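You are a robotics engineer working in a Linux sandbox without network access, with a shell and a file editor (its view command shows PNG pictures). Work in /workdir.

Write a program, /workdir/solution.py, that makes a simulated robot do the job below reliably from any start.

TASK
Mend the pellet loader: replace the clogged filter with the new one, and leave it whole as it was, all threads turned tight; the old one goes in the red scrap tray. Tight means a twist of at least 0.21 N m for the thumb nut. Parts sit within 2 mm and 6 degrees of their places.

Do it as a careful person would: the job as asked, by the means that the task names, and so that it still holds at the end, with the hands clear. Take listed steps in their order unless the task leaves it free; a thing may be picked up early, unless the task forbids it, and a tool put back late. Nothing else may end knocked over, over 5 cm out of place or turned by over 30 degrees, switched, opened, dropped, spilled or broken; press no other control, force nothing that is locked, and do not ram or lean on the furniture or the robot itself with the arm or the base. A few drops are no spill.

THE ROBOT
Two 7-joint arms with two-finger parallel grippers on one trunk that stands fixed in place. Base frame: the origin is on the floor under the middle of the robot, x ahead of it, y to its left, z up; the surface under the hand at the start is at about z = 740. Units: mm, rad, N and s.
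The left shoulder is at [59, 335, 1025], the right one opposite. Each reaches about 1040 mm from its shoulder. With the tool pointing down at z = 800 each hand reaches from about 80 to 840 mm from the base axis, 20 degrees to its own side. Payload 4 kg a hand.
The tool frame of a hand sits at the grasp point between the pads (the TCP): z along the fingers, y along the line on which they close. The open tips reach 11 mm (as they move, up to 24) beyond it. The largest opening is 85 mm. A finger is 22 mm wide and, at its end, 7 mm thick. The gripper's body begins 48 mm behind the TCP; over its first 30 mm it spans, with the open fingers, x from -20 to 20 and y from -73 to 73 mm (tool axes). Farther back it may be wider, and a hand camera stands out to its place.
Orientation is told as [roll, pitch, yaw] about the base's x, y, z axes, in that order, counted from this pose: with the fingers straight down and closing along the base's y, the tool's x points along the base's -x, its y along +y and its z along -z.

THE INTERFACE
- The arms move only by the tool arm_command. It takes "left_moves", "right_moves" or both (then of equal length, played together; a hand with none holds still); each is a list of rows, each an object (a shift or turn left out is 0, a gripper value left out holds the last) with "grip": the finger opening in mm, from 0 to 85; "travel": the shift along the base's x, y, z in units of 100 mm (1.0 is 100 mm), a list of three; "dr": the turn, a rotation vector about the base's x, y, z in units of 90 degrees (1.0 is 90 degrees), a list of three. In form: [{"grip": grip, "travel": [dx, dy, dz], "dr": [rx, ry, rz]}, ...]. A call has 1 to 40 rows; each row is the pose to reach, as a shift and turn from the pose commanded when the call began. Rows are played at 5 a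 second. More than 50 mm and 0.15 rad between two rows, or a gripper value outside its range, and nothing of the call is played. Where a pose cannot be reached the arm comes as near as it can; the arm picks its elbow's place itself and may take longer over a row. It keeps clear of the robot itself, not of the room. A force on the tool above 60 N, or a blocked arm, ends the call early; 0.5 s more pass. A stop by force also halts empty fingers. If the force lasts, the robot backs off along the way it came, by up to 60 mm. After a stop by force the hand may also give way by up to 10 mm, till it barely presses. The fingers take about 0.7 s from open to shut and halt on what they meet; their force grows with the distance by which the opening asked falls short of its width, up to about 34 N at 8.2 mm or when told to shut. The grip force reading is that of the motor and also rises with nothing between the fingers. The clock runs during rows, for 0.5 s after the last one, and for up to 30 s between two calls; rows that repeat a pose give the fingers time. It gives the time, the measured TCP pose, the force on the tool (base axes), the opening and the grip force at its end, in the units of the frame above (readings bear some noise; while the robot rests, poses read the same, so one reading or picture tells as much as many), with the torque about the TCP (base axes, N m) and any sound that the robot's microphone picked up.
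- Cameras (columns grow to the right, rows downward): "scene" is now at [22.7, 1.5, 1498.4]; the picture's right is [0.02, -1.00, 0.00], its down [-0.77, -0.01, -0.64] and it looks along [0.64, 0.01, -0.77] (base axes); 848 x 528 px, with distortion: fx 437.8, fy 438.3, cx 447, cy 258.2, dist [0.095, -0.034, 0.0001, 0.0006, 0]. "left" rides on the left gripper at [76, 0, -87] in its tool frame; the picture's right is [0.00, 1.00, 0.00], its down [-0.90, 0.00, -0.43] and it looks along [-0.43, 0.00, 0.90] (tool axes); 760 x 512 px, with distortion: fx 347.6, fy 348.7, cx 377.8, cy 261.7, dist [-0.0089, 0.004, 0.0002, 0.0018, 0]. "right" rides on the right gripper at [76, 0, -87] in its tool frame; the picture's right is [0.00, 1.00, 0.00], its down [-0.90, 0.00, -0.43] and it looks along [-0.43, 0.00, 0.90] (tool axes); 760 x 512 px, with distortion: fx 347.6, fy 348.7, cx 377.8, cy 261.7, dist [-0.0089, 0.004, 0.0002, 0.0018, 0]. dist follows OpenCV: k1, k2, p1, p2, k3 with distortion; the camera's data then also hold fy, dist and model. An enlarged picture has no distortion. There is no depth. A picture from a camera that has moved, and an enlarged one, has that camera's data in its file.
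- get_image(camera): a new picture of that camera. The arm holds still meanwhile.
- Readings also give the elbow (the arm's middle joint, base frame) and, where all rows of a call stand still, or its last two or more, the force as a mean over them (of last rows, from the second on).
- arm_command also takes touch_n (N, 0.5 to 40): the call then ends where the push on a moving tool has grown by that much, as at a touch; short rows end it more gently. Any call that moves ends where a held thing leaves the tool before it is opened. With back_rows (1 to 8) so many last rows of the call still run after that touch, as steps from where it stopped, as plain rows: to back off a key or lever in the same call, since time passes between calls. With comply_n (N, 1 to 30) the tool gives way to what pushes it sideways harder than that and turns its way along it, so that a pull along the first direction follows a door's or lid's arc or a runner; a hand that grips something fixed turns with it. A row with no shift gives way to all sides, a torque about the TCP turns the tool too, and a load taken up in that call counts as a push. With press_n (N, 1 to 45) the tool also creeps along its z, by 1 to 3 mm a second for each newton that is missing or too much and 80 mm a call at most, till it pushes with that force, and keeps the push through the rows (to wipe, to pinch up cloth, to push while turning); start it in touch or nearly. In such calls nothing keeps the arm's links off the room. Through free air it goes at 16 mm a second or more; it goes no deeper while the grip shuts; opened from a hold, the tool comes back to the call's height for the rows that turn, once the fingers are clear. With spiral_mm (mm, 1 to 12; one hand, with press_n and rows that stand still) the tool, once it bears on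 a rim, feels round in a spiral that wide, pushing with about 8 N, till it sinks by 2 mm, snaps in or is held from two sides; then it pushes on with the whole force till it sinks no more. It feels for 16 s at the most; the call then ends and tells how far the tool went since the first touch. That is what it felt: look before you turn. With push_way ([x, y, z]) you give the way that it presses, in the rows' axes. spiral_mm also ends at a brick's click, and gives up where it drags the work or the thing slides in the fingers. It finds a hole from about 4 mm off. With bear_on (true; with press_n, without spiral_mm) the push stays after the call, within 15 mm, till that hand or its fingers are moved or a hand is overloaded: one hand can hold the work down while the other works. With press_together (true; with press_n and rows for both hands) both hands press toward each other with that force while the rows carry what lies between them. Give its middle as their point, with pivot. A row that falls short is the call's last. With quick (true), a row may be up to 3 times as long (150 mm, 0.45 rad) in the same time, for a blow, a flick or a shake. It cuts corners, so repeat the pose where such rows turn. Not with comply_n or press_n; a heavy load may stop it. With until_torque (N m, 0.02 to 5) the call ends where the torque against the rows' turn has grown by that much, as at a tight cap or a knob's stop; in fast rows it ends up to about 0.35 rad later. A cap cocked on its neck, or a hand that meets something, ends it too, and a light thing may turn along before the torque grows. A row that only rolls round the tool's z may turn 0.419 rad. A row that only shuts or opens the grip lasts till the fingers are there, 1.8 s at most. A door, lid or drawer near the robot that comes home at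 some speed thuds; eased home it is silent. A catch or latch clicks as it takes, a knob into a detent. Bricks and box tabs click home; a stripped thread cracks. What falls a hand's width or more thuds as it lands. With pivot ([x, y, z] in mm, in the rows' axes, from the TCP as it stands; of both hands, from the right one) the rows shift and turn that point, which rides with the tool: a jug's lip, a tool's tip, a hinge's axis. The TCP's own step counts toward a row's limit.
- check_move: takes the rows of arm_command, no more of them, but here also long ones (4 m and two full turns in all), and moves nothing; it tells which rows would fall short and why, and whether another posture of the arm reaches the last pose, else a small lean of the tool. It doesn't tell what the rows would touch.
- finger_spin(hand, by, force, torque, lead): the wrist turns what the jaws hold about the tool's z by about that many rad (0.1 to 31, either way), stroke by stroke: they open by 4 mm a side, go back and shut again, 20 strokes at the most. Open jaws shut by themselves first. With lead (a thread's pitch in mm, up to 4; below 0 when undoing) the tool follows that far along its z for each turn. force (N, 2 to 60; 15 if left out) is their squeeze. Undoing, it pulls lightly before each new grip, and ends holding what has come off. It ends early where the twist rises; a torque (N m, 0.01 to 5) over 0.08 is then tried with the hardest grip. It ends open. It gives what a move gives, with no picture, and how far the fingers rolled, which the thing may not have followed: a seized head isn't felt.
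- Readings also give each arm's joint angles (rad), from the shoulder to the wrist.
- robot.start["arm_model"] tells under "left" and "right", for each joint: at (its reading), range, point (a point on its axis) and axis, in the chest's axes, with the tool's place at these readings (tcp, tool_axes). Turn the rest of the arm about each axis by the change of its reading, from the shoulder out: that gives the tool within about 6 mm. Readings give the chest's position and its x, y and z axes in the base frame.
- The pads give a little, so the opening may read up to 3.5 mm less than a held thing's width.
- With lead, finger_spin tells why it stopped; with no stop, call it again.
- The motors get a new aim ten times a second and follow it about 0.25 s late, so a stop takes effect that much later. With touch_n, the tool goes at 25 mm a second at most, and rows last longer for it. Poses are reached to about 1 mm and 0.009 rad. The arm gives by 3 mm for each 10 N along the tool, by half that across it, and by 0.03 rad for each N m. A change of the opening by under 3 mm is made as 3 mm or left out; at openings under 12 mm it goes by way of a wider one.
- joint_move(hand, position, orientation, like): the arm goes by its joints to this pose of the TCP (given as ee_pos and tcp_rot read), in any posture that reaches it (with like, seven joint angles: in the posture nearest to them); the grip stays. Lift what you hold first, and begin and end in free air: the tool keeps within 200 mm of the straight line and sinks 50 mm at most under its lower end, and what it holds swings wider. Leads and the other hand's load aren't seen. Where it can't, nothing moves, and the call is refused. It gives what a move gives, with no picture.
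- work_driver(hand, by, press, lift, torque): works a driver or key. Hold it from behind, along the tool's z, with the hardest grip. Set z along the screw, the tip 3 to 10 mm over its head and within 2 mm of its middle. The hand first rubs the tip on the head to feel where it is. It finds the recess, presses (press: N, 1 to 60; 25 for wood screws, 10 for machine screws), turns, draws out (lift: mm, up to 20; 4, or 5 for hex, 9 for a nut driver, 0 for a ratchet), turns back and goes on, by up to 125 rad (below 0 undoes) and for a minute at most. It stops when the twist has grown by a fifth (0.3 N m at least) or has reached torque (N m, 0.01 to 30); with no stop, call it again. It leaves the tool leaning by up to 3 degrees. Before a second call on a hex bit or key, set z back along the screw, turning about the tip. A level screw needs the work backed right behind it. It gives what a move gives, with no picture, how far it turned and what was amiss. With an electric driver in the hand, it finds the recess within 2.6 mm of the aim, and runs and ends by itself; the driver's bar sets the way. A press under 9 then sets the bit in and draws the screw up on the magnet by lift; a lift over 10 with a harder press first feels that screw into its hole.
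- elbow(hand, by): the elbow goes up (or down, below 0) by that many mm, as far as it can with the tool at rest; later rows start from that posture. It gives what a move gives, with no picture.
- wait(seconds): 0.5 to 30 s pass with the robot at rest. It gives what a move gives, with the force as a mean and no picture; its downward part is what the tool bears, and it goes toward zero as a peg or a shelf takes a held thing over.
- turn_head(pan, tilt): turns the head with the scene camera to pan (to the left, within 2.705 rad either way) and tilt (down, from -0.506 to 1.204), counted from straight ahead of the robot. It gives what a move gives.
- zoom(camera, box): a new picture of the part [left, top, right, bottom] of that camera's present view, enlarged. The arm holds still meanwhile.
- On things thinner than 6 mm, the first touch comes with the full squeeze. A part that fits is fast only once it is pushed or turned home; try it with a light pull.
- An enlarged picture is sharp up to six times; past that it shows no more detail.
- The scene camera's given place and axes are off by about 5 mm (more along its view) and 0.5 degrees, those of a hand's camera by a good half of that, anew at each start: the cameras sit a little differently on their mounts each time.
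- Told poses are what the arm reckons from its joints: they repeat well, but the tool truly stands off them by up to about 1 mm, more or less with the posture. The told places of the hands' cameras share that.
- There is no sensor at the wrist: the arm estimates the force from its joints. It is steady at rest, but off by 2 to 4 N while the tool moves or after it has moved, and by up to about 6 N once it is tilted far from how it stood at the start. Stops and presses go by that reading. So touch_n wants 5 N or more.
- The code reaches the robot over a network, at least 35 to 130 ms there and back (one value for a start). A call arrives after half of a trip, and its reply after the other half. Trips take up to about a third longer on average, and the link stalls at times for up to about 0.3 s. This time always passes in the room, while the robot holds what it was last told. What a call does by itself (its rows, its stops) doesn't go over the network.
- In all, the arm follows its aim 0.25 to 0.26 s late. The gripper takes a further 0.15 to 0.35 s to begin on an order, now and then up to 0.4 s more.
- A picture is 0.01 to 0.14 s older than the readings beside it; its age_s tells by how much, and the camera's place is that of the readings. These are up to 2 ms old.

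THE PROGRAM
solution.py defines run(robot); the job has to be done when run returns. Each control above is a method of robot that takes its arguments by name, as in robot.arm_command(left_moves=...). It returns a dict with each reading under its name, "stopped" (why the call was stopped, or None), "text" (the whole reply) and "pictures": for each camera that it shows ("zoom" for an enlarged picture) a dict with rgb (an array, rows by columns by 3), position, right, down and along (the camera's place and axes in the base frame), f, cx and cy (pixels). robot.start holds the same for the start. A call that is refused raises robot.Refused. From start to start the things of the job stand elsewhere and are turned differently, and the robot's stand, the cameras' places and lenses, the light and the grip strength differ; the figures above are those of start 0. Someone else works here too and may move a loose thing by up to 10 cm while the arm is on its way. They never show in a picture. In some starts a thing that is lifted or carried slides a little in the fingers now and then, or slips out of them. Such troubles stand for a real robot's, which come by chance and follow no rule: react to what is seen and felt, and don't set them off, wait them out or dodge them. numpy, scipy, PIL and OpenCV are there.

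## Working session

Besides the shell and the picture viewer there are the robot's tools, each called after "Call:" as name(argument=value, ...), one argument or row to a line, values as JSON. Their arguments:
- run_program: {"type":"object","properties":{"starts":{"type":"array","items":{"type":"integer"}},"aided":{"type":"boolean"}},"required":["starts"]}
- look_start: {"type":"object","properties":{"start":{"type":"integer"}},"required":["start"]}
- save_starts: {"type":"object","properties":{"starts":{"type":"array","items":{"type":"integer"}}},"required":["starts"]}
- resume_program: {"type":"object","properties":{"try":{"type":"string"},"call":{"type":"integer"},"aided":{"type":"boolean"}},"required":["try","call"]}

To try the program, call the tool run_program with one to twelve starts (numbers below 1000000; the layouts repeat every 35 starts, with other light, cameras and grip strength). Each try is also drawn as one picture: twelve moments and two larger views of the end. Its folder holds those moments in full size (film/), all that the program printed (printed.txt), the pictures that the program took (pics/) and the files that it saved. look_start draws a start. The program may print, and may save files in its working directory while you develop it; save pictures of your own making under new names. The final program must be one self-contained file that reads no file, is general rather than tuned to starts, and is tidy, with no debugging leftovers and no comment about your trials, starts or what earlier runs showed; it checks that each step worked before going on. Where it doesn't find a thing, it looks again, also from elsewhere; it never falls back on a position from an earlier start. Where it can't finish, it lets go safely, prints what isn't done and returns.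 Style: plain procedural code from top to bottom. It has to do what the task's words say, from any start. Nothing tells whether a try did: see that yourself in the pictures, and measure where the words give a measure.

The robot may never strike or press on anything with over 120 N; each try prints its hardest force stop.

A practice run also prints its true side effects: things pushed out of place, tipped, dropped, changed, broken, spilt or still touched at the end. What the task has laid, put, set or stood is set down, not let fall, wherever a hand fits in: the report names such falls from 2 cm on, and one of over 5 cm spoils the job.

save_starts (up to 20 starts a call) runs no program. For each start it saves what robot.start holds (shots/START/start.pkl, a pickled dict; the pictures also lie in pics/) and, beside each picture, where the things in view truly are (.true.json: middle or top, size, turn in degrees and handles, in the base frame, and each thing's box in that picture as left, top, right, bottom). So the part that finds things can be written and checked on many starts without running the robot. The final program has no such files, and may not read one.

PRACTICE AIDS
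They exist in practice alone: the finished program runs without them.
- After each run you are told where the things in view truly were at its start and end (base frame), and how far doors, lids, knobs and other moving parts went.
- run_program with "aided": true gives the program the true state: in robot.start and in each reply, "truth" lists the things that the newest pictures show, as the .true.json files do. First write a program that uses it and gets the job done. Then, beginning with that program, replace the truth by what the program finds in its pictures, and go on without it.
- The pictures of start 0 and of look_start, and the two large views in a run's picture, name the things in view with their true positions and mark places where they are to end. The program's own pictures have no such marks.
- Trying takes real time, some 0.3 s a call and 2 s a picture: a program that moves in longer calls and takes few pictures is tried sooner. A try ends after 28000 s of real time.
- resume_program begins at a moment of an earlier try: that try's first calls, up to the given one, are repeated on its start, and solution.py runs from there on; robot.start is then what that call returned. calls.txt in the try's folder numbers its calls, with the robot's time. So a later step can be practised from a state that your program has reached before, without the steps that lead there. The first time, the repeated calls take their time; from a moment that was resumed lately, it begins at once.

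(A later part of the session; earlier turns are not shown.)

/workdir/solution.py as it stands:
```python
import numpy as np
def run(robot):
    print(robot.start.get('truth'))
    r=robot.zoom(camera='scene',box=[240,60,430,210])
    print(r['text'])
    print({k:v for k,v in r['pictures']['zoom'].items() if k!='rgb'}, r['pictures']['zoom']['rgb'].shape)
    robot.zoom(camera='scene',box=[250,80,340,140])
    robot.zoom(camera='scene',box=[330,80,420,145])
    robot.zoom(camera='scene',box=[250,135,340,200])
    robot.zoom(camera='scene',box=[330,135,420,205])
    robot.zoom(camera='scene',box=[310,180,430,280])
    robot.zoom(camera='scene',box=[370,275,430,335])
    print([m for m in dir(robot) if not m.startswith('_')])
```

View /workdir/pics/m.png

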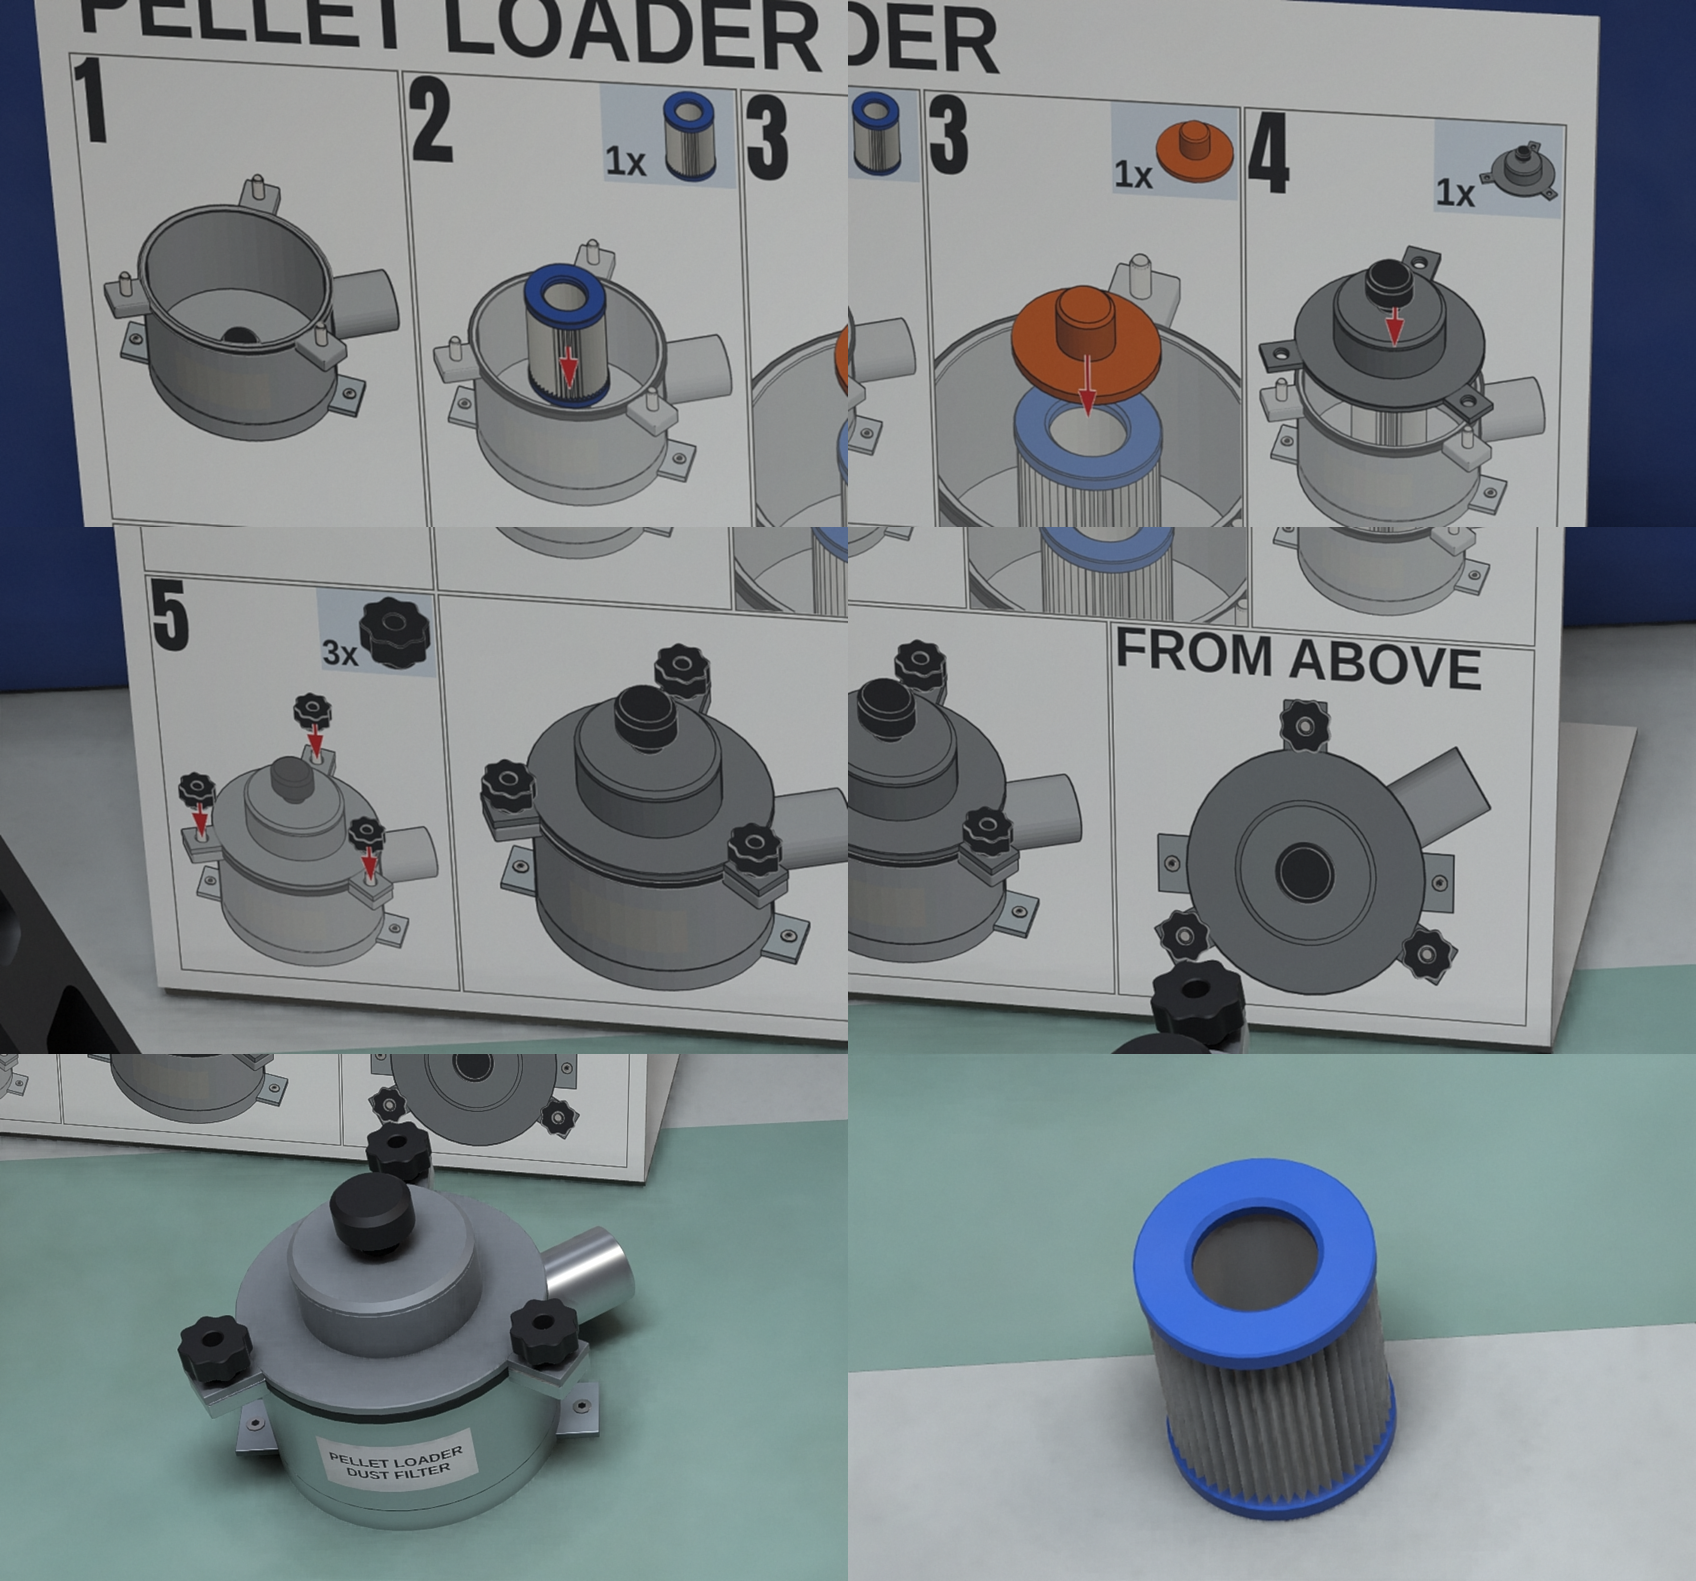

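```bash
cd /workdir; mkdir -p dev; cat > dev/lib0.py <<'E'
import numpy as np, cv2, pickle, time
from scipy.spatial.transform import Rotation as Rot
np.set_printoptions(precision=3, suppress=True, linewidth=160)
R0=np.diag([-1.,1,-1])
G={}
def rz(a): return Rot.from_rotvec([0,0,a]).as_matrix()
def ori(yaw,tilt=0): return rz(yaw)@Rot.from_rotvec([0,tilt,0]).as_matrix()@R0
def note(r):
    if 'left_ee_pos' in r: G['r']=r
    return r
def pose(h):
    r=G['r']; return np.array(r[h+'_ee_pos'],float), Rot.from_euler('xyz',r[h+'_tcp_rot']).as_matrix()@R0
def init(robot):
    G['robot']=robot; note(robot.start); G['cmd']={h:pose(h) for h in('left','right')}
def show(h,tag=''):
    r=G['r']; print(tag,'t',r['clock'],'p',r[h+'_ee_pos'],'rot',r[h+'_tcp_rot'],'F',r[h+'_contact_force'],'T',r[h+'_ft_torque'],'w',r[h+'_grip_width'],'ff',r[h+'_finger_force'],'q',np.round(r[h+'_joint angles'],2),'stop',r['stopped'])
def sync(h): G['cmd'][h]=pose(h)
def move(h,p=None,R=None,grip=None,step=40,turn=0.14,hold=0,**kw):
    p0,Rc=G['cmd'][h]
    p=p0 if p is None else np.array(p,float); R=Rc if R is None else R
    d=p-p0; w=Rot.from_matrix(R@Rc.T).as_rotvec()
    n=max(1,int(np.ceil(max(np.linalg.norm(d)/step,np.linalg.norm(w)/turn))))
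    rows=[{'travel':list(d*k/n/100),'dr':list(w*k/n/(np.pi/2))} for k in list(range(1,n+1))+[n]*hold]
    if grip is not None:
        for x in rows: x['grip']=grip
    r=note(G['robot'].arm_command(**{h+'_moves':rows},**kw))
    if r['stopped'] or 'press_n' in kw or 'comply_n' in kw: sync(h)
    else: G['cmd'][h]=(p,R)
    return r
def pic(c): return G['robot'].get_image(camera=c)
def zoomat(c,P,half):
    cam=G['robot'].get_image(camera=c)['pictures'][c]
    d=np.array(P)-cam['position']; z=d@cam['along']
    u=cam['cx']+cam['f']*(d@cam['right'])/z; v=cam['cy']+cam['f']*(d@cam['down'])/z; s=half*cam['f']/z
    H,W=cam['rgb'].shape[:2]
    return G['robot'].zoom(camera=c,box=[int(max(0,u-s*W/H)),int(max(0,v-s)),int(min(W,u+s*W/H)),int(min(H,v+s))])
E
cat > dev/e1.py <<'E'
def run(robot):
    init(robot); h='left'
    r=move(h,[620,219,930],ori(0.5),grip=45); print(r['text']); print(r.keys(), r['pictures'].keys())
    for P in ([740,150,850],[790,150,850],[790,100,850],[740,0,850],[740,100,850]):
        d=np.array(P)-G['cmd'][h][0]
        print(P,robot.check_move(left_moves=[{'travel':list(d/100)}])['text'])
    zoomat(h,[620,219,843],30)
    move(h,[620,219,851],ori(np.pi/2+0.5),step=15); show(h,'down')
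    pic(h); pic('scene')
    zoomat('scene',[640,190,860],80)
    move(h,grip=0); show(h,'shut')
    zoomat(h,[620,219,843],30)
    for i in range(3):
        r=note(robot.finger_spin(hand=h,by=-6.28,lead=-1.0,force=20)); print(r['text'].split('\n')[:1],[l for l in r['text'].split('\n') if ':' not in l[:20]]); show(h,'spin'); sync(h)
        print([t for t in pic('scene')['truth'] if 'nut' in t['name']])
    print(r['text'])
E
cat dev/lib0.py dev/e1.py > solution.py
```

```text
(no output)
```

Call:
run_program(
  starts=[0],
  aided=true,
)

```text
start 0: the program ran to its end; ended at 111 s after 22 calls; force stops 0; side effects: none; picture: runs/005_start0/film.png
truly, at the start (base frame, mm): new filter middle [484.0, 52.0, 776.0], turned 12.0 degrees; housing lid middle [673.0, 150.0, 851.0], turned -90.0 degrees; thumb nut middle [740.0, 150.0, 834.0], turned -90.0 degrees; thumb nut middle [620.0, 219.0, 834.0], turned -90.0 degrees; thumb nut middle [620.0, 81.0, 834.0], turned -90.0 degrees; red scrap tray top [700.0, -180.0, 744.0], turned -90.0 degrees
truly, at the end (base frame, mm): new filter middle [484.0, 52.0, 776.0], turned 12.0 degrees; housing lid middle [673.0, 150.0, 851.0], turned -90.0 degrees; thumb nut middle [740.0, 150.0, 834.0], turned -90.0 degrees; thumb nut middle [620.0, 219.0, 838.0], turned -90.0 degrees; thumb nut middle [620.0, 81.0, 834.0], turned -90.0 degrees; red scrap tray top [700.0, -180.0, 744.0], turned -90.0 degrees; loader leaflet middle [958.0, 273.0, 873.0], turned -93.0 degrees; scrap tray middle [700.0, -180.0, 757.0], turned -90.0 degrees
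p None
[{'name': 'thumb nut', 'centre': [740.0, 150.0, 834.0], 'size': [30.0, 30.0, 18.0], 'yaw': -90.0, 'tilt': 0, 'foot_top_z': [825.0, 843.0]}, {'name': 'thumb nut', 'centre': [620.0, 219.0, 835.0], 'size': [30.0, 30.0, 18.0], 'yaw': -90.0, 'tilt': 0, 'foot_top_z': [826.0, 844.0]}, {'name': 'thumb nut', 'centre': [620.0, 81.0, 834.0], 'size': [30.0, 30.0, 18.0], 'yaw': -90.0, 'tilt': 0, 'foot_top_z': [825.0, 843.0]}]
['clock: 73.5'] []
spin t 73.5 p [620.5, 217.7, 853.8] rot [0.002, -0.009, -1.075] F [-2.5, 0.0, -1.5] T [0.11, -0.38, 0.09] w 44.5 ff 0.1 q [ 0.52  0.84  0.62  1.33 -0.52  1.12 -1.9 ] stop None
[{'name': 'thumb nut', 'centre': [740.0, 150.0, 834.0], 'size': [30.0, 30.0, 18.0], 'yaw': -90.0, 'tilt': 0, 'foot_top_z': [825.0, 843.0]}, {'name': 'thumb nut', 'centre': [620.0, 219.0, 836.0], 'size': [30.0, 30.0, 18.0], 'yaw': -90.0, 'tilt': 0, 'foot_top_z': [827.0, 845.0]}, {'name': 'thumb nut', 'centre': [620.0, 81.0, 834.0], 'size': [30.0, 30.0, 18.0], 'yaw': -90.0, 'tilt': 0, 'foot_top_z': [825.0, 843.0]}]
['clock: 111.0'] []
spin t 111.0 p [620.3, 217.8, 855.2] rot [0.012, -0.014, -1.073] F [-0.1, 0.6, -1.1] T [-0.04, 0.0, 0.09] w 44.5 ff 0.1 q [ 0.49  0.82  0.57  1.34 -0.47  1.09 -1.93] stop None
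[{'name': 'thumb nut', 'centre': [740.0, 150.0, 834.0], 'size': [30.0, 30.0, 18.0], 'yaw': -90.0, 'tilt': 0, 'foot_top_z': [825.0, 843.0]}, {'name': 'thumb nut', 'centre': [620.0, 219.0, 838.0], 'size': [30.0, 30.0, 18.0], 'yaw': -90.0, 'tilt': 0, 'foot_top_z': [829.0, 847.0]}, {'name': 'thumb nut', 'centre': [620.0, 81.0, 834.0], 'size': [30.0, 30.0, 18.0], 'yaw': -90.0, 'tilt': 0, 'foot_top_z': [825.0, 843.0]}]
clock: 111.0
left_ee_pos: [620.3, 217.8, 855.2]
left_tcp_rot: [0.012, -0.014, -1.073]
left_contact_force: [-0.1, 0.6, -1.1]
left_mean force: [-0.32, 0.54, -1.05]
left_ft_torque: [-0.04, 0.0, 0.09]
left_grip_width: 44.5
left_finger_force: 0.1
left_joint angles: [0.494, 0.824, 0.571, 1.344, -0.469, 1.089, -1.929]
left_elbow: [336.9, 187.8, 1307.8]
right_ee_pos: [360.3, -107.2, 1165.2]
right_tcp_rot: [0.0, 0.001, 0.0]
right_contact_force: [0.9, -1.2, 0.3]
right_mean force: [0.87, -1.19, 0.28]
right_ft_torque: [0.33, 0.14, -0.37]
right_grip_width: 85.1
right_finger_force: 0.1
right_joint angles: [0.574, 0.15, -0.073, 1.314, 0.01, 1.679, 2.496]
right_elbow: [114.9, -300.9, 1441.1]
chest position: [-0.0, -0.1, 1024.7]
chest axes: [[1.0, 0.0, 0.0], [0.0, 1.0, 0.0], [0.0, 0.0, 1.0]]
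head pan, tilt: [0.017, 0.883]
fingers rolled: -6.283
strokes: 3
```

```bash
cd /workdir; head -60 runs/005_start0/printed.txt | cut -c1-420; ls runs/005_start0/pics | grep png; cat > dev/mont.py <<'E'
import sys
from PIL import Image, ImageDraw
def mont(fs,out='/workdir/pics/m.png',cols=3,w=560):
    h=int(w*0.66); rows=(len(fs)+cols-1)//cols
    W=Image.new('RGB',(w*min(cols,len(fs)),h*rows))
    for i,f in enumerate(fs):
        im=Image.open(f).convert('RGB'); im.thumbnail((w,h)); ImageDraw.Draw(im).text((3,3),f.split('/')[-1],fill=(255,255,0)); W.paste(im,((i%cols)*w,(i//cols)*h))
    W.save(out)
if __name__=='__main__':
    mont(sys.argv[3:],cols=int(sys.argv[1]),w=int(sys.argv[2]))
E
```

```text
clock: 1.6
left_ee_pos: [620.7, 218.8, 929.3]
left_tcp_rot: [0.002, 0.0, 0.501]
left_contact_force: [-1.9, 0.3, -0.8]
left_ft_torque: [-0.06, -0.3, 0.0]
left_grip_width: 45.1
left_finger_force: 0.1
left_joint angles: [0.054, 0.735, -0.279, 1.187, 0.197, 1.246, 2.313]
left_elbow: [341.0, 320.1, 1338.0]
right_ee_pos: [360.2, -107.3, 1165.2]
right_tcp_rot: [0.0, 0.0, 0.0]
right_contact_force: [0.5, 0.4, 0.3]
right_ft_torque: [-0.02, -0.01, -0.11]
right_grip_width: 85.1
right_finger_force: 0.1
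right_joint angles: [0.576, 0.148, -0.073, 1.314, 0.01, 1.679, 2.496]
right_elbow: [114.9, -300.9, 1441.1]
left joints allow a turn about the tool's z of: [1.047, -6.109]
chest position: [-0.0, -0.2, 1024.7]
chest axes: [[1.0, 0.0, 0.0], [0.0, 1.0, 0.0], [0.0, 0.0, 1.0]]
head pan, tilt: [0.017, 0.883]
dict_keys(['stopped', 'text', 'clock', 'left_ee_pos', 'left_tcp_rot', 'left_contact_force', 'left_ft_torque', 'left_grip_width', 'left_finger_force', 'left_joint angles', 'left_elbow', 'right_ee_pos', 'right_tcp_rot', 'right_contact_force', 'right_ft_torque', 'right_grip_width', 'right_finger_force', 'right_joint angles', 'right_elbow', "left joints allow a turn about the tool's z of", 'chest position', 'chest axes',
[740, 150, 850] every row is in reach
[790, 150, 850] left hand would fall short: row 1 (row 1: joint 4 at its end (1 is at the shoulder); short by 32.0 mm and 0.0 rad; no clear posture reaches the last pose from here; it does with the tool turned by [-0.07, -0.244, 0.0] rad about the base axes)
[790, 100, 850] left hand would fall short: row 1 (row 1: joint 4 at its end (1 is at the shoulder); short by 50.0 mm and 0.0 rad; no clear posture reaches the last pose from here; it does with the tool turned by [-0.454, -0.244, 0.0] rad about the base axes)
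[740, 0, 850] left hand would fall short: row 1 (row 1: joint 4 at its end (1 is at the shoulder); short by 44.0 mm and 0.0 rad; no clear posture reaches the last pose from here; it does with the tool turned by [-0.454, -0.244, 0.0] rad about the base axes)
[740, 100, 850] every row is in reach
down t 5.2 p [620.5, 218.4, 851.2] rot [-0.003, 0.0, 2.068] F [-0.8, 0.1, -0.6] T [0.03, -0.18, 0.02] w 45.1 ff 0.0 q [ 0.26  0.79  0.11  1.31 -0.09  1.04  0.94] stop None
shut t 7.3 p [619.7, 219.1, 851.0] rot [0.0, 0.0, 2.07] F [-1.5, -0.3, -0.8] T [0.03, -0.16, 0.01] w 30.1 ff 33.7 q [ 0.25  0.79  0.11  1.31 -0.09  1.04  0.94] stop None
['clock: 35.8'] []
spin t 35.8 p [620.6, 217.1, 852.7] rot [-0.002, -0.002, -1.077] F [-1.2, -0.6, 0.3] T [0.06, -0.09, 0.13] w 44.5 ff 0.0 q [ 0.56  0.88  0.73  1.32 -0.6   1.16 -1.84] stop None
[{'name': 'thumb nut', 'centre': [740.0, 150.0, 834.0], 'size': [30.0, 30.0, 18.0], 'yaw': -90.0, 'tilt': 0, 'foot_top_z': [825.0, 843.0]}, {'name': 'thumb nut', 'centre': [620.0, 219.0, 835.0], 'size': [30.0, 30.0, 18.0], 'yaw': -90.0, 'tilt': 0, 'foot_top_z': [826.0, 844.0]}, {'name': 'thumb nut', 'centre': [620.0, 81.0, 834.0], 'size': [30.0, 30.0, 18.0], 'yaw': -90.0, 'tilt': 0, 'foot_top_z': [825.0, 843.0]}]
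['clock: 73.5'] []
spin t 73.5 p [620.5, 217.7, 853.8] rot [0.002, -0.009, -1.075] F [-2.5, 0.0, -1.5] T [0.11, -0.38, 0.09] w 44.5 ff 0.1 q [ 0.52  0.84  0.62  1.33 -0.52  1.12 -1.9 ] stop None
[{'name': 'thumb nut', 'centre': [740.0, 150.0, 834.0], 'size': [30.0, 30.0, 18.0], 'yaw': -90.0, 'tilt': 0, 'foot_top_z': [825.0, 843.0]}, {'name': 'thumb nut', 'centre': [620.0, 219.0, 836.0], 'size': [30.0, 30.0, 18.0], 'yaw': -90.0, 'tilt': 0, 'foot_top_z': [827.0, 845.0]}, {'name': 'thumb nut', 'centre': [620.0, 81.0, 834.0], 'size': [30.0, 30.0, 18.0], 'yaw': -90.0, 'tilt': 0, 'foot_top_z': [825.0, 843.0]}]
['clock: 111.0'] []
spin t 111.0 p [620.3, 217.8, 855.2] rot [0.012, -0.014, -1.073] F [-0.1, 0.6, -1.1] T [-0.04, 0.0, 0.09] w 44.5 ff 0.1 q [ 0.49  0.82  0.57  1.34 -0.47  1.09 -1.93] stop None
[{'name': 'thumb nut', 'centre': [740.0, 150.0, 834.0], 'size': [30.0, 30.0, 18.0], 'yaw': -90.0, 'tilt': 0, 'foot_top_z': [825.0, 843.0]}, {'name': 'thumb nut', 'centre': [620.0, 219.0, 838.0], 'size': [30.0, 30.0, 18.0], 'yaw': -90.0, 'tilt': 0, 'foot_top_z': [829.0, 847.0]}, {'name': 'thumb nut', 'centre': [620.0, 81.0, 834.0], 'size': [30.0, 30.0, 18.0], 'yaw': -90.0, 'tilt': 0, 'foot_top_z': [825.0, 843.0]}]
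clock: 111.0
left_ee_pos: [620.3, 217.8, 855.2]
left_tcp_rot: [0.012, -0.014, -1.073]
left_contact_force: [-0.1, 0.6, -1.1]
left_mean force: [-0.32, 0.54, -1.05]
left_ft_torque: [-0.04, 0.0, 0.09]
left_grip_width: 44.5
left_finger_force: 0.1
left_joint angles: [0.494, 0.824, 0.571, 1.344, -0.469, 1.089, -1.929]
left_elbow: [336.9, 187.8, 1307.8]
right_ee_pos: [360.3, -107.2, 1165.2]
right_tcp_rot: [0.0, 0.001, 0.0]
right_contact_force: [0.9, -1.2, 0.3]
right_mean force: [0.87, -1.19, 0.28]
right_ft_torque: [0.33, 0.14, -0.37]
right_grip_width: 85.1
right_finger_force: 0.1
right_joint angles: [0.574, 0.15, -0.073, 1.314, 0.01, 1.679, 2.496]
right_elbow: [114.9, -300.9, 1441.1]
chest position: [-0.0, -0.1, 1024.7]
chest axes: [[1.0, 0.0, 0.0], [0.0, 1.0, 0.0], [0.0, 0.0, 1.0]]
head pan, tilt: [0.017, 0.883]
000_left.png
000_right.png
000_scene.png
007_left.png
008_zoom.png
011_left.png
012_scene.png
013_scene.png
014_zoom.png
016_left.png
017_zoom.png
020_scene.png
023_scene.png
026_scene.png
```

```bash
cd /workdir; P=runs/005_start0/pics; python3 dev/mont.py 3 600 $P/007_left.png $P/008_zoom.png $P/011_left.png $P/012_scene.png $P/014_zoom.png $P/017_zoom.png
```

```text
(no output)
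```

View /workdir/pics/m.png

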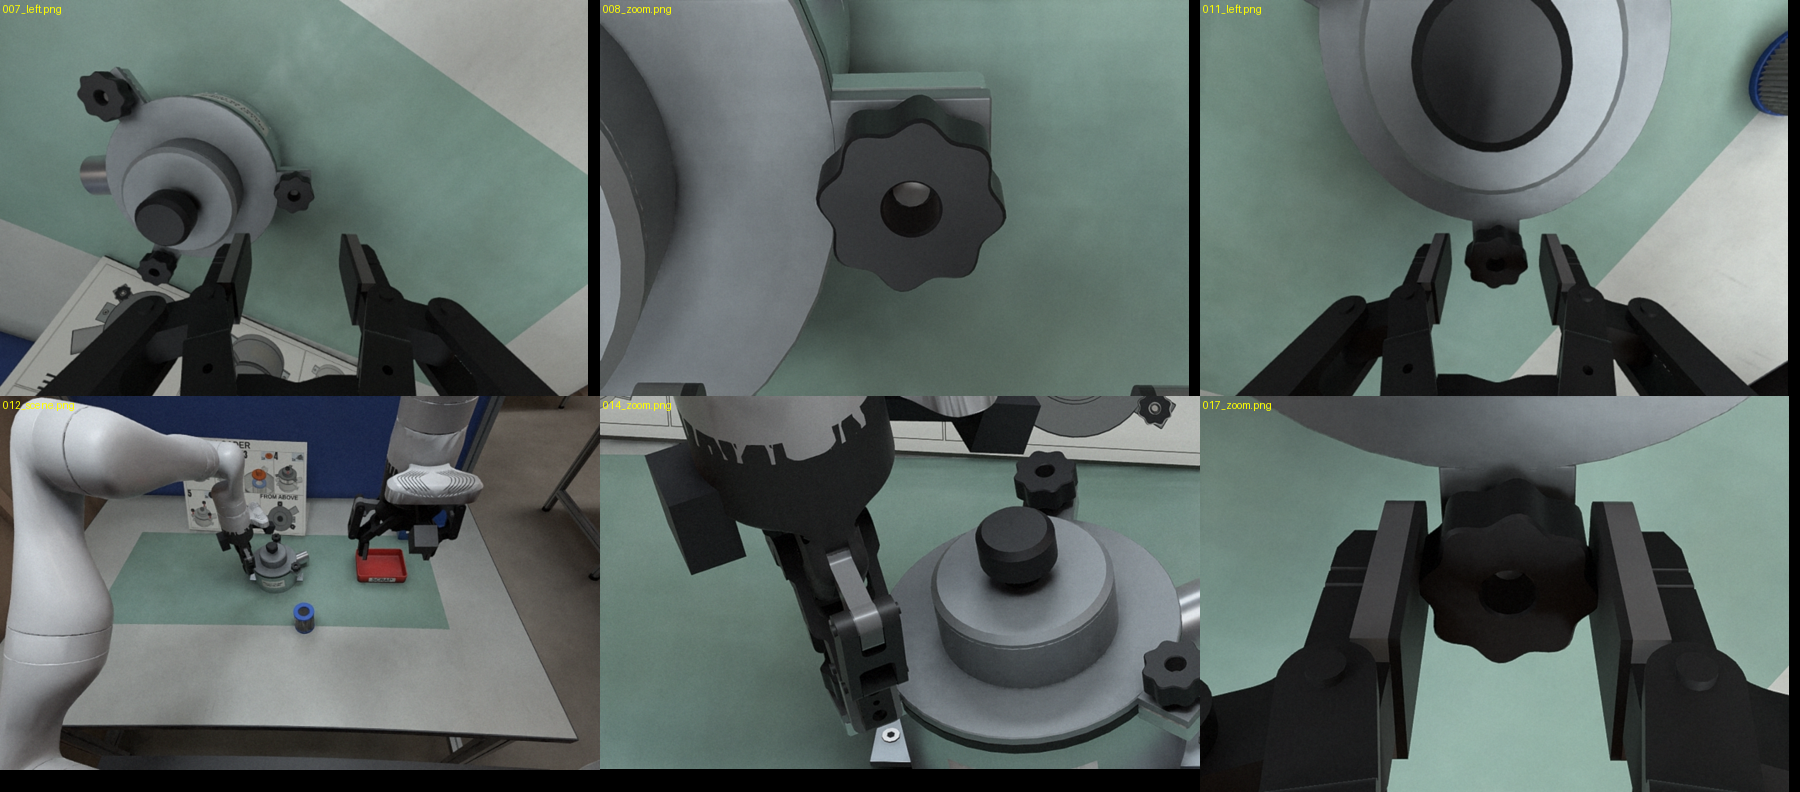

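```bash
cd /workdir; cat runs/005_start0/calls.txt | tail -8; cat > dev/e1.py <<'E'
def extra(r): return [l for l in r['text'].split('\n') if not l.startswith(('left_','right_','chest','head','clock'))]
def run(robot):
    init(robot) if 'left_ee_pos' in robot.start else None
    h='left'
    G['robot']=robot
    for i in range(6):
        r=note(robot.wait(seconds=1)); print(r['left_ft_torque'],r['right_ft_torque'],r['left_contact_force'],r['left_mean force'])
    G['cmd']={h:pose(h) for h in('left','right')}
    for i in range(8):
        r=note(robot.finger_spin(hand=h,by=-3.14,lead=-1.25,force=20)); print(extra(r)); show(h,'spin'); sync(h)
        print([t['centre'] for t in pic('scene')['truth'] if 'nut' in t['name']])
        if r['left_grip_width']<35: break
    move(h,G['cmd'][h][0]+[0,0,30],step=5); show(h)
    pic('scene'); zoomat(h,[620,219,830],25); zoomat('scene',[620,219,850],40)
E
cat dev/lib0.py dev/e1.py > solution.py
```

```text
15 7.4 s get_image
16 7.5 s zoom
17 35.8 s finger_spin
18 35.8 s get_image
19 73.5 s finger_spin
20 73.5 s get_image
21 111.0 s finger_spin
22 111.0 s get_image
```

Call:
resume_program(
  try="005_start0",
  call=22,
  aided=true,
)

```text
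start 0: the program ran to its end; ended at 250 s after 24 calls; force stops 0; side effects: lf nut1 is still touched; picture: runs/006_start0/film.png
truly, at the start (base frame, mm): new filter middle [484.0, 52.0, 776.0], turned 12.0 degrees; housing lid middle [673.0, 150.0, 851.0], turned -90.0 degrees; thumb nut middle [740.0, 150.0, 834.0], turned -90.0 degrees; thumb nut middle [620.0, 219.0, 834.0], turned -90.0 degrees; thumb nut middle [620.0, 81.0, 834.0], turned -90.0 degrees; red scrap tray top [700.0, -180.0, 744.0], turned -90.0 degrees
truly, at the end (base frame, mm): new filter middle [484.0, 52.0, 776.0], turned 12.0 degrees; housing lid middle [673.0, 150.0, 851.0], turned -90.0 degrees; thumb nut middle [740.0, 150.0, 834.0], turned -90.0 degrees; thumb nut middle [620.0, 219.0, 876.0], turned -89.0 degrees; thumb nut middle [620.0, 81.0, 834.0], turned -90.0 degrees; red scrap tray top [700.0, -180.0, 744.0], turned -90.0 degrees; loader leaflet middle [958.0, 273.0, 873.0], turned -93.0 degrees; scrap tray middle [700.0, -180.0, 757.0], turned -90.0 degrees
[-0.04, 0.0, 0.09] [0.34, 0.14, -0.37] [-0.2, 0.6, -1.1] [-0.15, 0.61, -1.03]
[-0.04, 0.01, 0.09] [0.33, 0.14, -0.38] [-0.1, 0.6, -1.1] [-0.11, 0.59, -1.06]
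[-0.02, 0.01, 0.09] [0.34, 0.13, -0.37] [-0.1, 0.5, -1.2] [-0.13, 0.58, -1.07]
[-0.01, 0.01, 0.09] [0.32, 0.14, -0.39] [-0.1, 0.5, -1.1] [-0.13, 0.57, -1.08]
[-0.02, 0.01, 0.09] [0.34, 0.15, -0.39] [-0.1, 0.6, -1.0] [-0.14, 0.59, -1.07]
[-0.05, 0.02, 0.09] [0.34, 0.13, -0.38] [-0.1, 0.7, -1.1] [-0.14, 0.61, -1.09]
['fingers rolled: -3.142', 'strokes: 2']
spin t 142.3 p [619.7, 218.1, 856.0] rot [0.017, -0.014, -1.071] F [-1.3, 1.0, -1.2] T [-0.03, -0.17, 0.05] w 44.5 ff 0.1 q [ 0.49  0.82  0.56  1.35 -0.45  1.08 -1.94] stop None
[[740.0, 150.0, 834.0], [620.0, 219.0, 838.0], [620.0, 81.0, 834.0]]
['fingers rolled: -3.142', 'strokes: 2']
spin t 164.4 p [619.9, 217.7, 856.3] rot [0.017, -0.012, -1.065] F [-2.5, 0.3, -0.6] T [0.07, -0.45, 0.15] w 44.5 ff 0.1 q [ 0.48  0.82  0.55  1.35 -0.44  1.08 -1.96] stop None
[[740.0, 150.0, 834.0], [620.0, 219.0, 839.0], [620.0, 81.0, 834.0]]
['fingers rolled: -3.142', 'strokes: 2']
spin t 185.9 p [619.7, 218.6, 856.6] rot [0.017, -0.012, -1.059] F [-1.5, -0.4, -0.7] T [0.11, -0.21, 0.02] w 44.5 ff 0.0 q [ 0.48  0.81  0.54  1.35 -0.44  1.08 -1.96] stop None
[[740.0, 150.0, 834.0], [620.0, 219.0, 840.0], [620.0, 81.0, 834.0]]
['fingers rolled: -3.142', 'strokes: 2']
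spin t 207.1 p [620.2, 217.6, 857.3] rot [0.019, -0.012, -1.06] F [-3.0, -0.6, 0.3] T [0.18, -0.44, 0.09] w 44.5 ff 0.1 q [ 0.48  0.81  0.53  1.35 -0.43  1.08 -1.97] stop None
[[740.0, 150.0, 834.0], [620.0, 219.0, 840.0], [620.0, 81.0, 834.0]]
['fingers rolled: -3.142', 'strokes: 2']
spin t 228.6 p [619.8, 218.1, 857.8] rot [0.021, -0.009, -1.061] F [-1.6, -0.1, -1.3] T [0.01, -0.22, 0.1] w 44.5 ff 0.1 q [ 0.48  0.81  0.53  1.35 -0.42  1.08 -1.97] stop None
[[740.0, 150.0, 834.0], [620.0, 219.0, 841.0], [620.0, 81.0, 834.0]]
['fingers rolled: -3.142', 'strokes: 2', 'stopped: it has come off its thread and is still held']
spin t 247.8 p [620.1, 218.3, 863.5] rot [0.026, -0.005, -1.061] F [-1.7, -1.2, -1.5] T [0.22, -0.29, 0.05] w 30.1 ff 33.5 q [ 0.48  0.8   0.53  1.34 -0.41  1.08 -1.98] stop it has come off its thread and is still held
[[740.0, 150.0, 834.0], [621.0, 219.0, 846.0], [620.0, 81.0, 834.0]]
 t 249.7 p [620.3, 218.1, 894.1] rot [0.026, -0.005, -1.061] F [-1.8, 0.1, -1.8] T [-0.01, -0.29, 0.01] w 30.1 ff 33.6 q [ 0.49  0.77  0.55  1.3  -0.39  1.15 -2.  ] stop None
```

```bash
cd /workdir; P=runs/006_start0/pics; ls $P | grep png | tail -6; python3 dev/mont.py 2 700 $(ls $P/*zoom.png | tail -2)
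```

```text
052_scene.png
054_scene.png
055_left.png
056_zoom.png
057_scene.png
058_zoom.png
```

View /workdir/pics/m.png

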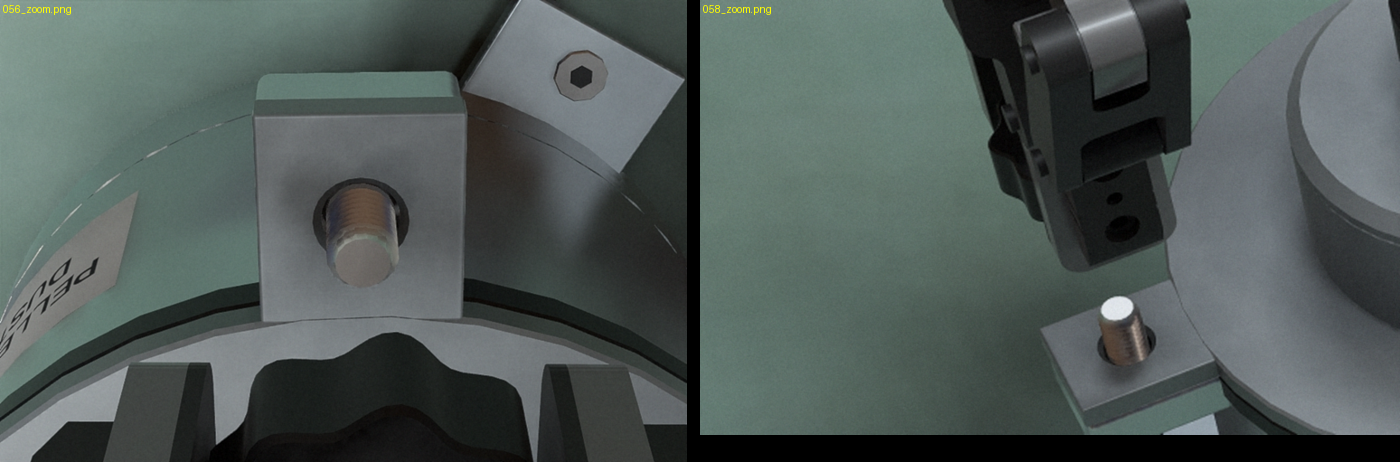

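```bash
cd /workdir; python3 - <<'E'
import pickle,numpy as np
np.set_printoptions(precision=2,suppress=True,linewidth=200)
for s in range(35):
    d=pickle.load(open(f'shots/{s}/start.pkl','rb'))
    p=d['pictures']
    print(s,np.array(d['left_joint angles']),np.array(d['right_joint angles']),np.round(d['left_ee_pos']),np.round(d['right_ee_pos']),d['head pan, tilt'],p['scene']['f'],p['left']['f'],p['left']['rgb'].shape[:2])
for s in (1,5,9):
    d=pickle.load(open(f'shots/{s}/start.pkl','rb'))
    c=d['pictures']['left']; print(c['position']-d['left_ee_pos'],c['along'],c['dist'],c['model'],d['pictures']['scene']['dist'],d['pictures']['scene']['model'])
E
```

```text
0 [-0.11  0.33 -0.44  1.42  0.14  1.42  2.82] [ 0.58  0.15 -0.07  1.31  0.01  1.68  2.5 ] [ 485.  244. 1069.] [ 360. -107. 1165.] [0.017, 0.883] 437.8 347.6 (512, 760)
1 [ 2.12 -0.49  1.27  1.55  0.47  1.73  2.33] [-0.12  0.33 -0.77  1.49  0.23  1.41  2.48] [ 379.  261. 1143.] [ 432. -155. 1067.] [-0.056, 0.869] 409.4 347.6 (512, 760)
2 [ 0.61  0.15 -0.04  1.36  0.01  1.63  2.49] [-0.65  0.33 -1.32  1.51  0.32  1.55  2.48] [ 362.  103. 1149.] [ 404. -220. 1111.] [-0.225, 0.852] 338.5 347.6 (512, 760)
3 [-0.14  0.29 -0.76  1.4   0.2   1.54  2.54] [ 0.58  0.1  -0.02  1.39  0.    1.65  2.54] [ 427.  169. 1111.] [ 354. -129. 1158.] [-0.159, 0.876] 338.2 347.6 (512, 760)
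4 [ 0.53  0.13 -0.11  1.37  0.02  1.64  2.5 ] [-0.24  0.32 -0.92  1.41  0.26  1.54  2.48] [ 358.  114. 1155.] [ 427. -170. 1106.] [0.021, 0.866] 381.6 347.6 (512, 760)
5 [ 1.97 -0.53  1.4   1.55  0.53  1.68  2.6 ] [ 0.26  0.35 -0.4   1.2   0.13  1.62  2.51] [ 416.  350. 1117.] [ 447. -108. 1128.] [0.113, 0.843] 435.2 347.6 (512, 760)
6 [-0.88  0.38 -1.58  1.51  0.38  1.64  2.46] [0.74 0.27 0.   1.37 0.   1.5  2.4 ] [ 386.  250. 1131.] [ 374.  -41. 1098.] [0.042, 0.794] 347.0 347.6 (512, 760)
7 [ 0.28  0.38 -0.4   1.36  0.14  1.43  2.47] [-0.83  0.4  -1.56  1.53  0.4   1.61  2.42] [ 450.   95. 1064.] [ 391. -242. 1120.] [-0.154, 0.841] 370.4 347.6 (512, 760)
8 [-0.24  0.2  -0.7   1.56  0.13  1.43  2.67] [ 0.1   0.32 -0.55  1.26  0.17  1.6   2.51] [ 411.  206. 1085.] [ 441. -132. 1125.] [0.072, 0.871] 368.5 347.6 (512, 760)
9 [-0.06  0.14 -0.43  1.53  0.06  1.48  2.77] [ 0.28  0.36 -0.39  1.24  0.14  1.56  2.48] [ 405.  218. 1105.] [ 449.  -98. 1107.] [0.162, 0.89] 330.6 347.6 (512, 760)
10 [-0.42  0.11 -0.76  1.5   0.08  1.56  2.8 ] [ 0.38  0.4  -0.33  1.14  0.13  1.62  2.47] [ 390.  243. 1130.] [ 454.  -75. 1122.] [0.105, 0.829] 362.4 347.6 (512, 760)
11 [-0.2   0.3  -0.5   1.43  0.15  1.44  2.84] [ 0.13  0.36 -0.54  1.38  0.18  1.45  2.47] [ 476.  262. 1078.] [ 444. -118. 1075.] [-0.019, 0.696] 393.2 347.6 (512, 760)
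12 [ 2.09 -0.57  1.41  1.51  0.57  1.71  2.52] [ 0.27  0.37 -0.41  1.28  0.14  1.52  2.48] [ 429.  334. 1121.] [ 449.  -98. 1096.] [0.047, 0.719] 435.5 347.6 (512, 760)
13 [ 0.06  0.12 -0.28  1.46  0.03  1.57  2.8 ] [ 0.11  0.35 -0.57  1.33  0.18  1.51  2.48] [ 402.  223. 1133.] [ 443. -123. 1095.] [0.045, 0.824] 371.8 347.6 (512, 760)
14 [-0.25  0.18 -0.68  1.56  0.11  1.45  2.71] [-0.29  0.31 -0.95  1.44  0.25  1.52  2.5 ] [ 406.  216. 1092.] [ 423. -179. 1103.] [-0.047, 0.805] 356.7 347.6 (512, 760)
15 [ 0.32  0.12 -0.33  1.4   0.04  1.63  2.5 ] [ 0.02  0.28 -0.57  1.36  0.15  1.54  2.56] [ 354.  127. 1152.] [ 433. -157. 1112.] [-0.173, 0.845] 328.5 347.6 (512, 760)
16 [-0.07  0.22 -0.55  1.55  0.12  1.4   2.65] [-0.16  0.28 -0.75  1.47  0.19  1.46  2.55] [ 419.  190. 1075.] [ 426. -174. 1089.] [-0.232, 0.881] 435.9 347.6 (512, 760)
17 [-0.32  0.37 -1.07  1.4   0.32  1.57  2.42] [ 0.21  0.36 -0.45  1.38  0.15  1.44  2.49] [ 427.  171. 1110.] [ 446. -111. 1070.] [-0.068, 0.845] 368.8 347.6 (512, 760)
18 [-0.41  0.47 -0.98  1.41  0.39  1.46  2.57] [-0.01  0.29 -0.62  1.4   0.17  1.5   2.54] [ 490.  238. 1060.] [ 434. -154. 1100.] [0.342, 0.796] 362.5 347.6 (512, 760)
19 [-0.01  0.32 -0.67  1.38  0.2   1.51  2.5 ] [-0.71  0.33 -1.37  1.48  0.32  1.59  2.5 ] [ 436.  145. 1099.] [ 399. -228. 1124.] [-0.197, 0.918] 420.3 347.6 (512, 760)
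20 [-0.3   0.13 -0.67  1.4   0.08  1.64  2.78] [-0.16  0.25 -0.72  1.37  0.16  1.58  2.6 ] [ 396.  234. 1157.] [ 421. -184. 1130.] [0.038, 0.705] 416.6 347.6 (512, 760)
21 [ 0.56  0.45  1.04  1.33 -0.38  1.57 -2.71] [ 0.12  0.34 -0.56  1.31  0.18  1.54  2.48] [ 510.  364. 1092.] [ 443. -122. 1104.] [0.12, 0.878] 379.0 347.6 (512, 760)
22 [ 0.09  0.07 -0.17  1.42  0.01  1.66  2.88] [ 0.39  0.41 -0.31  1.27  0.12  1.48  2.46] [ 389.  245. 1162.] [ 455.  -69. 1073.] [-0.017, 0.878] 381.6 347.6 (512, 760)
23 [ 0.07  0.13 -0.28  1.37  0.04  1.65  2.79] [-0.03  0.34 -0.7   1.42  0.21  1.47  2.48] [ 406.  217. 1157.] [ 437. -144. 1083.] [0.058, 0.803] 326.3 347.6 (512, 760)
24 [-0.16  0.22 -0.67  1.46  0.13  1.51  2.64] [-0.29  0.32 -0.96  1.41  0.26  1.55  2.49] [ 417.  194. 1110.] [ 424. -178. 1111.] [-0.101, 0.871] 332.2 347.6 (512, 760)
25 [-1.1   0.55 -1.75  1.42  0.55  1.78  2.6 ] [ 0.8   0.33  0.02  1.38 -0.01  1.44  2.37] [ 405.  363. 1148.] [ 375.  -15. 1074.] [0.169, 0.833] 325.4 347.6 (512, 760)
26 [-0.26  0.45 -0.8   1.37  0.32  1.45  2.61] [-0.39  0.33 -1.06  1.51  0.29  1.47  2.47] [ 497.  219. 1062.] [ 420. -188. 1084.] [-0.024, 0.888] 362.2 347.6 (512, 760)
27 [-0.15  0.23 -0.69  1.38  0.15  1.58  2.62] [-0.33  0.31 -0.98  1.41  0.26  1.56  2.5 ] [ 420.  188. 1130.] [ 422. -184. 1117.] [0.058, 0.867] 346.4 347.6 (512, 760)
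28 [-0.25  0.15 -0.65  1.37  0.09  1.65  2.75] [ 0.11  0.32 -0.54  1.27  0.16  1.6   2.52] [ 402.  224. 1158.] [ 440. -133. 1125.] [0.147, 0.895] 382.5 347.6 (512, 760)
29 [ 0.08  0.17 -0.34  1.31  0.06  1.67  2.73] [-0.13  0.32 -0.8   1.41  0.23  1.51  2.49] [ 414.  201. 1163.] [ 432. -158. 1097.] [-0.157, 0.887] 420.8 347.6 (512, 760)
30 [-0.52  0.3  -1.17  1.4   0.28  1.62  2.52] [ 0.67  0.22 -0.03  1.23  0.01  1.69  2.44] [ 410.  208. 1136.] [ 369.  -71. 1164.] [0.068, 0.805] 393.6 347.6 (512, 760)
31 [ 2.28 -0.41  1.46  1.41  0.42  1.77  2.4 ] [ 0.67  0.18  0.01  1.3  -0.    1.66  2.48] [ 397.  234. 1168.] [ 366.  -89. 1156.] [0.11, 0.841] 376.5 347.6 (512, 760)
32 [-0.45  0.4  -0.91  1.46  0.32  1.43  2.68] [-0.15  0.24 -0.7   1.32  0.15  1.63  2.61] [ 477.  262. 1062.] [ 421. -186. 1146.] [-0.257, 0.981] 410.5 347.6 (512, 760)
33 [-0.2   0.29 -0.85  1.28  0.21  1.66  2.54] [-0.02  0.29 -0.65  1.31  0.18  1.6   2.54] [ 425.  177. 1151.] [ 433. -156. 1129.] [-0.164, 0.862] 381.7 347.6 (512, 760)
34 [ 2.15 -0.58  1.45  1.51  0.58  1.68  2.49] [ 0.66  0.19 -0.01  1.3   0.    1.65  2.47] [ 439.  321. 1110.] [ 366.  -85. 1155.] [0.108, 0.822] 374.9 347.6 (512, 760)
[-77.2   0.4  86.7] [ 0.43 -0.   -0.9 ] [-0.01  0.    0.    0.    0.  ] radial [ 0.1  -0.03  0.    0.    0.  ] radial
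[-76.2   0.7  86.6] [ 0.43 -0.   -0.9 ] [-0.01  0.    0.    0.    0.  ] radial [ 0.1  -0.03  0.    0.    0.  ] radial
[-75.6   0.3  86.5] [ 0.43 -0.   -0.9 ] [-0.01  0.    0.    0.    0.  ] radial [ 0.1  -0.03  0.    0.    0.  ] radial
```

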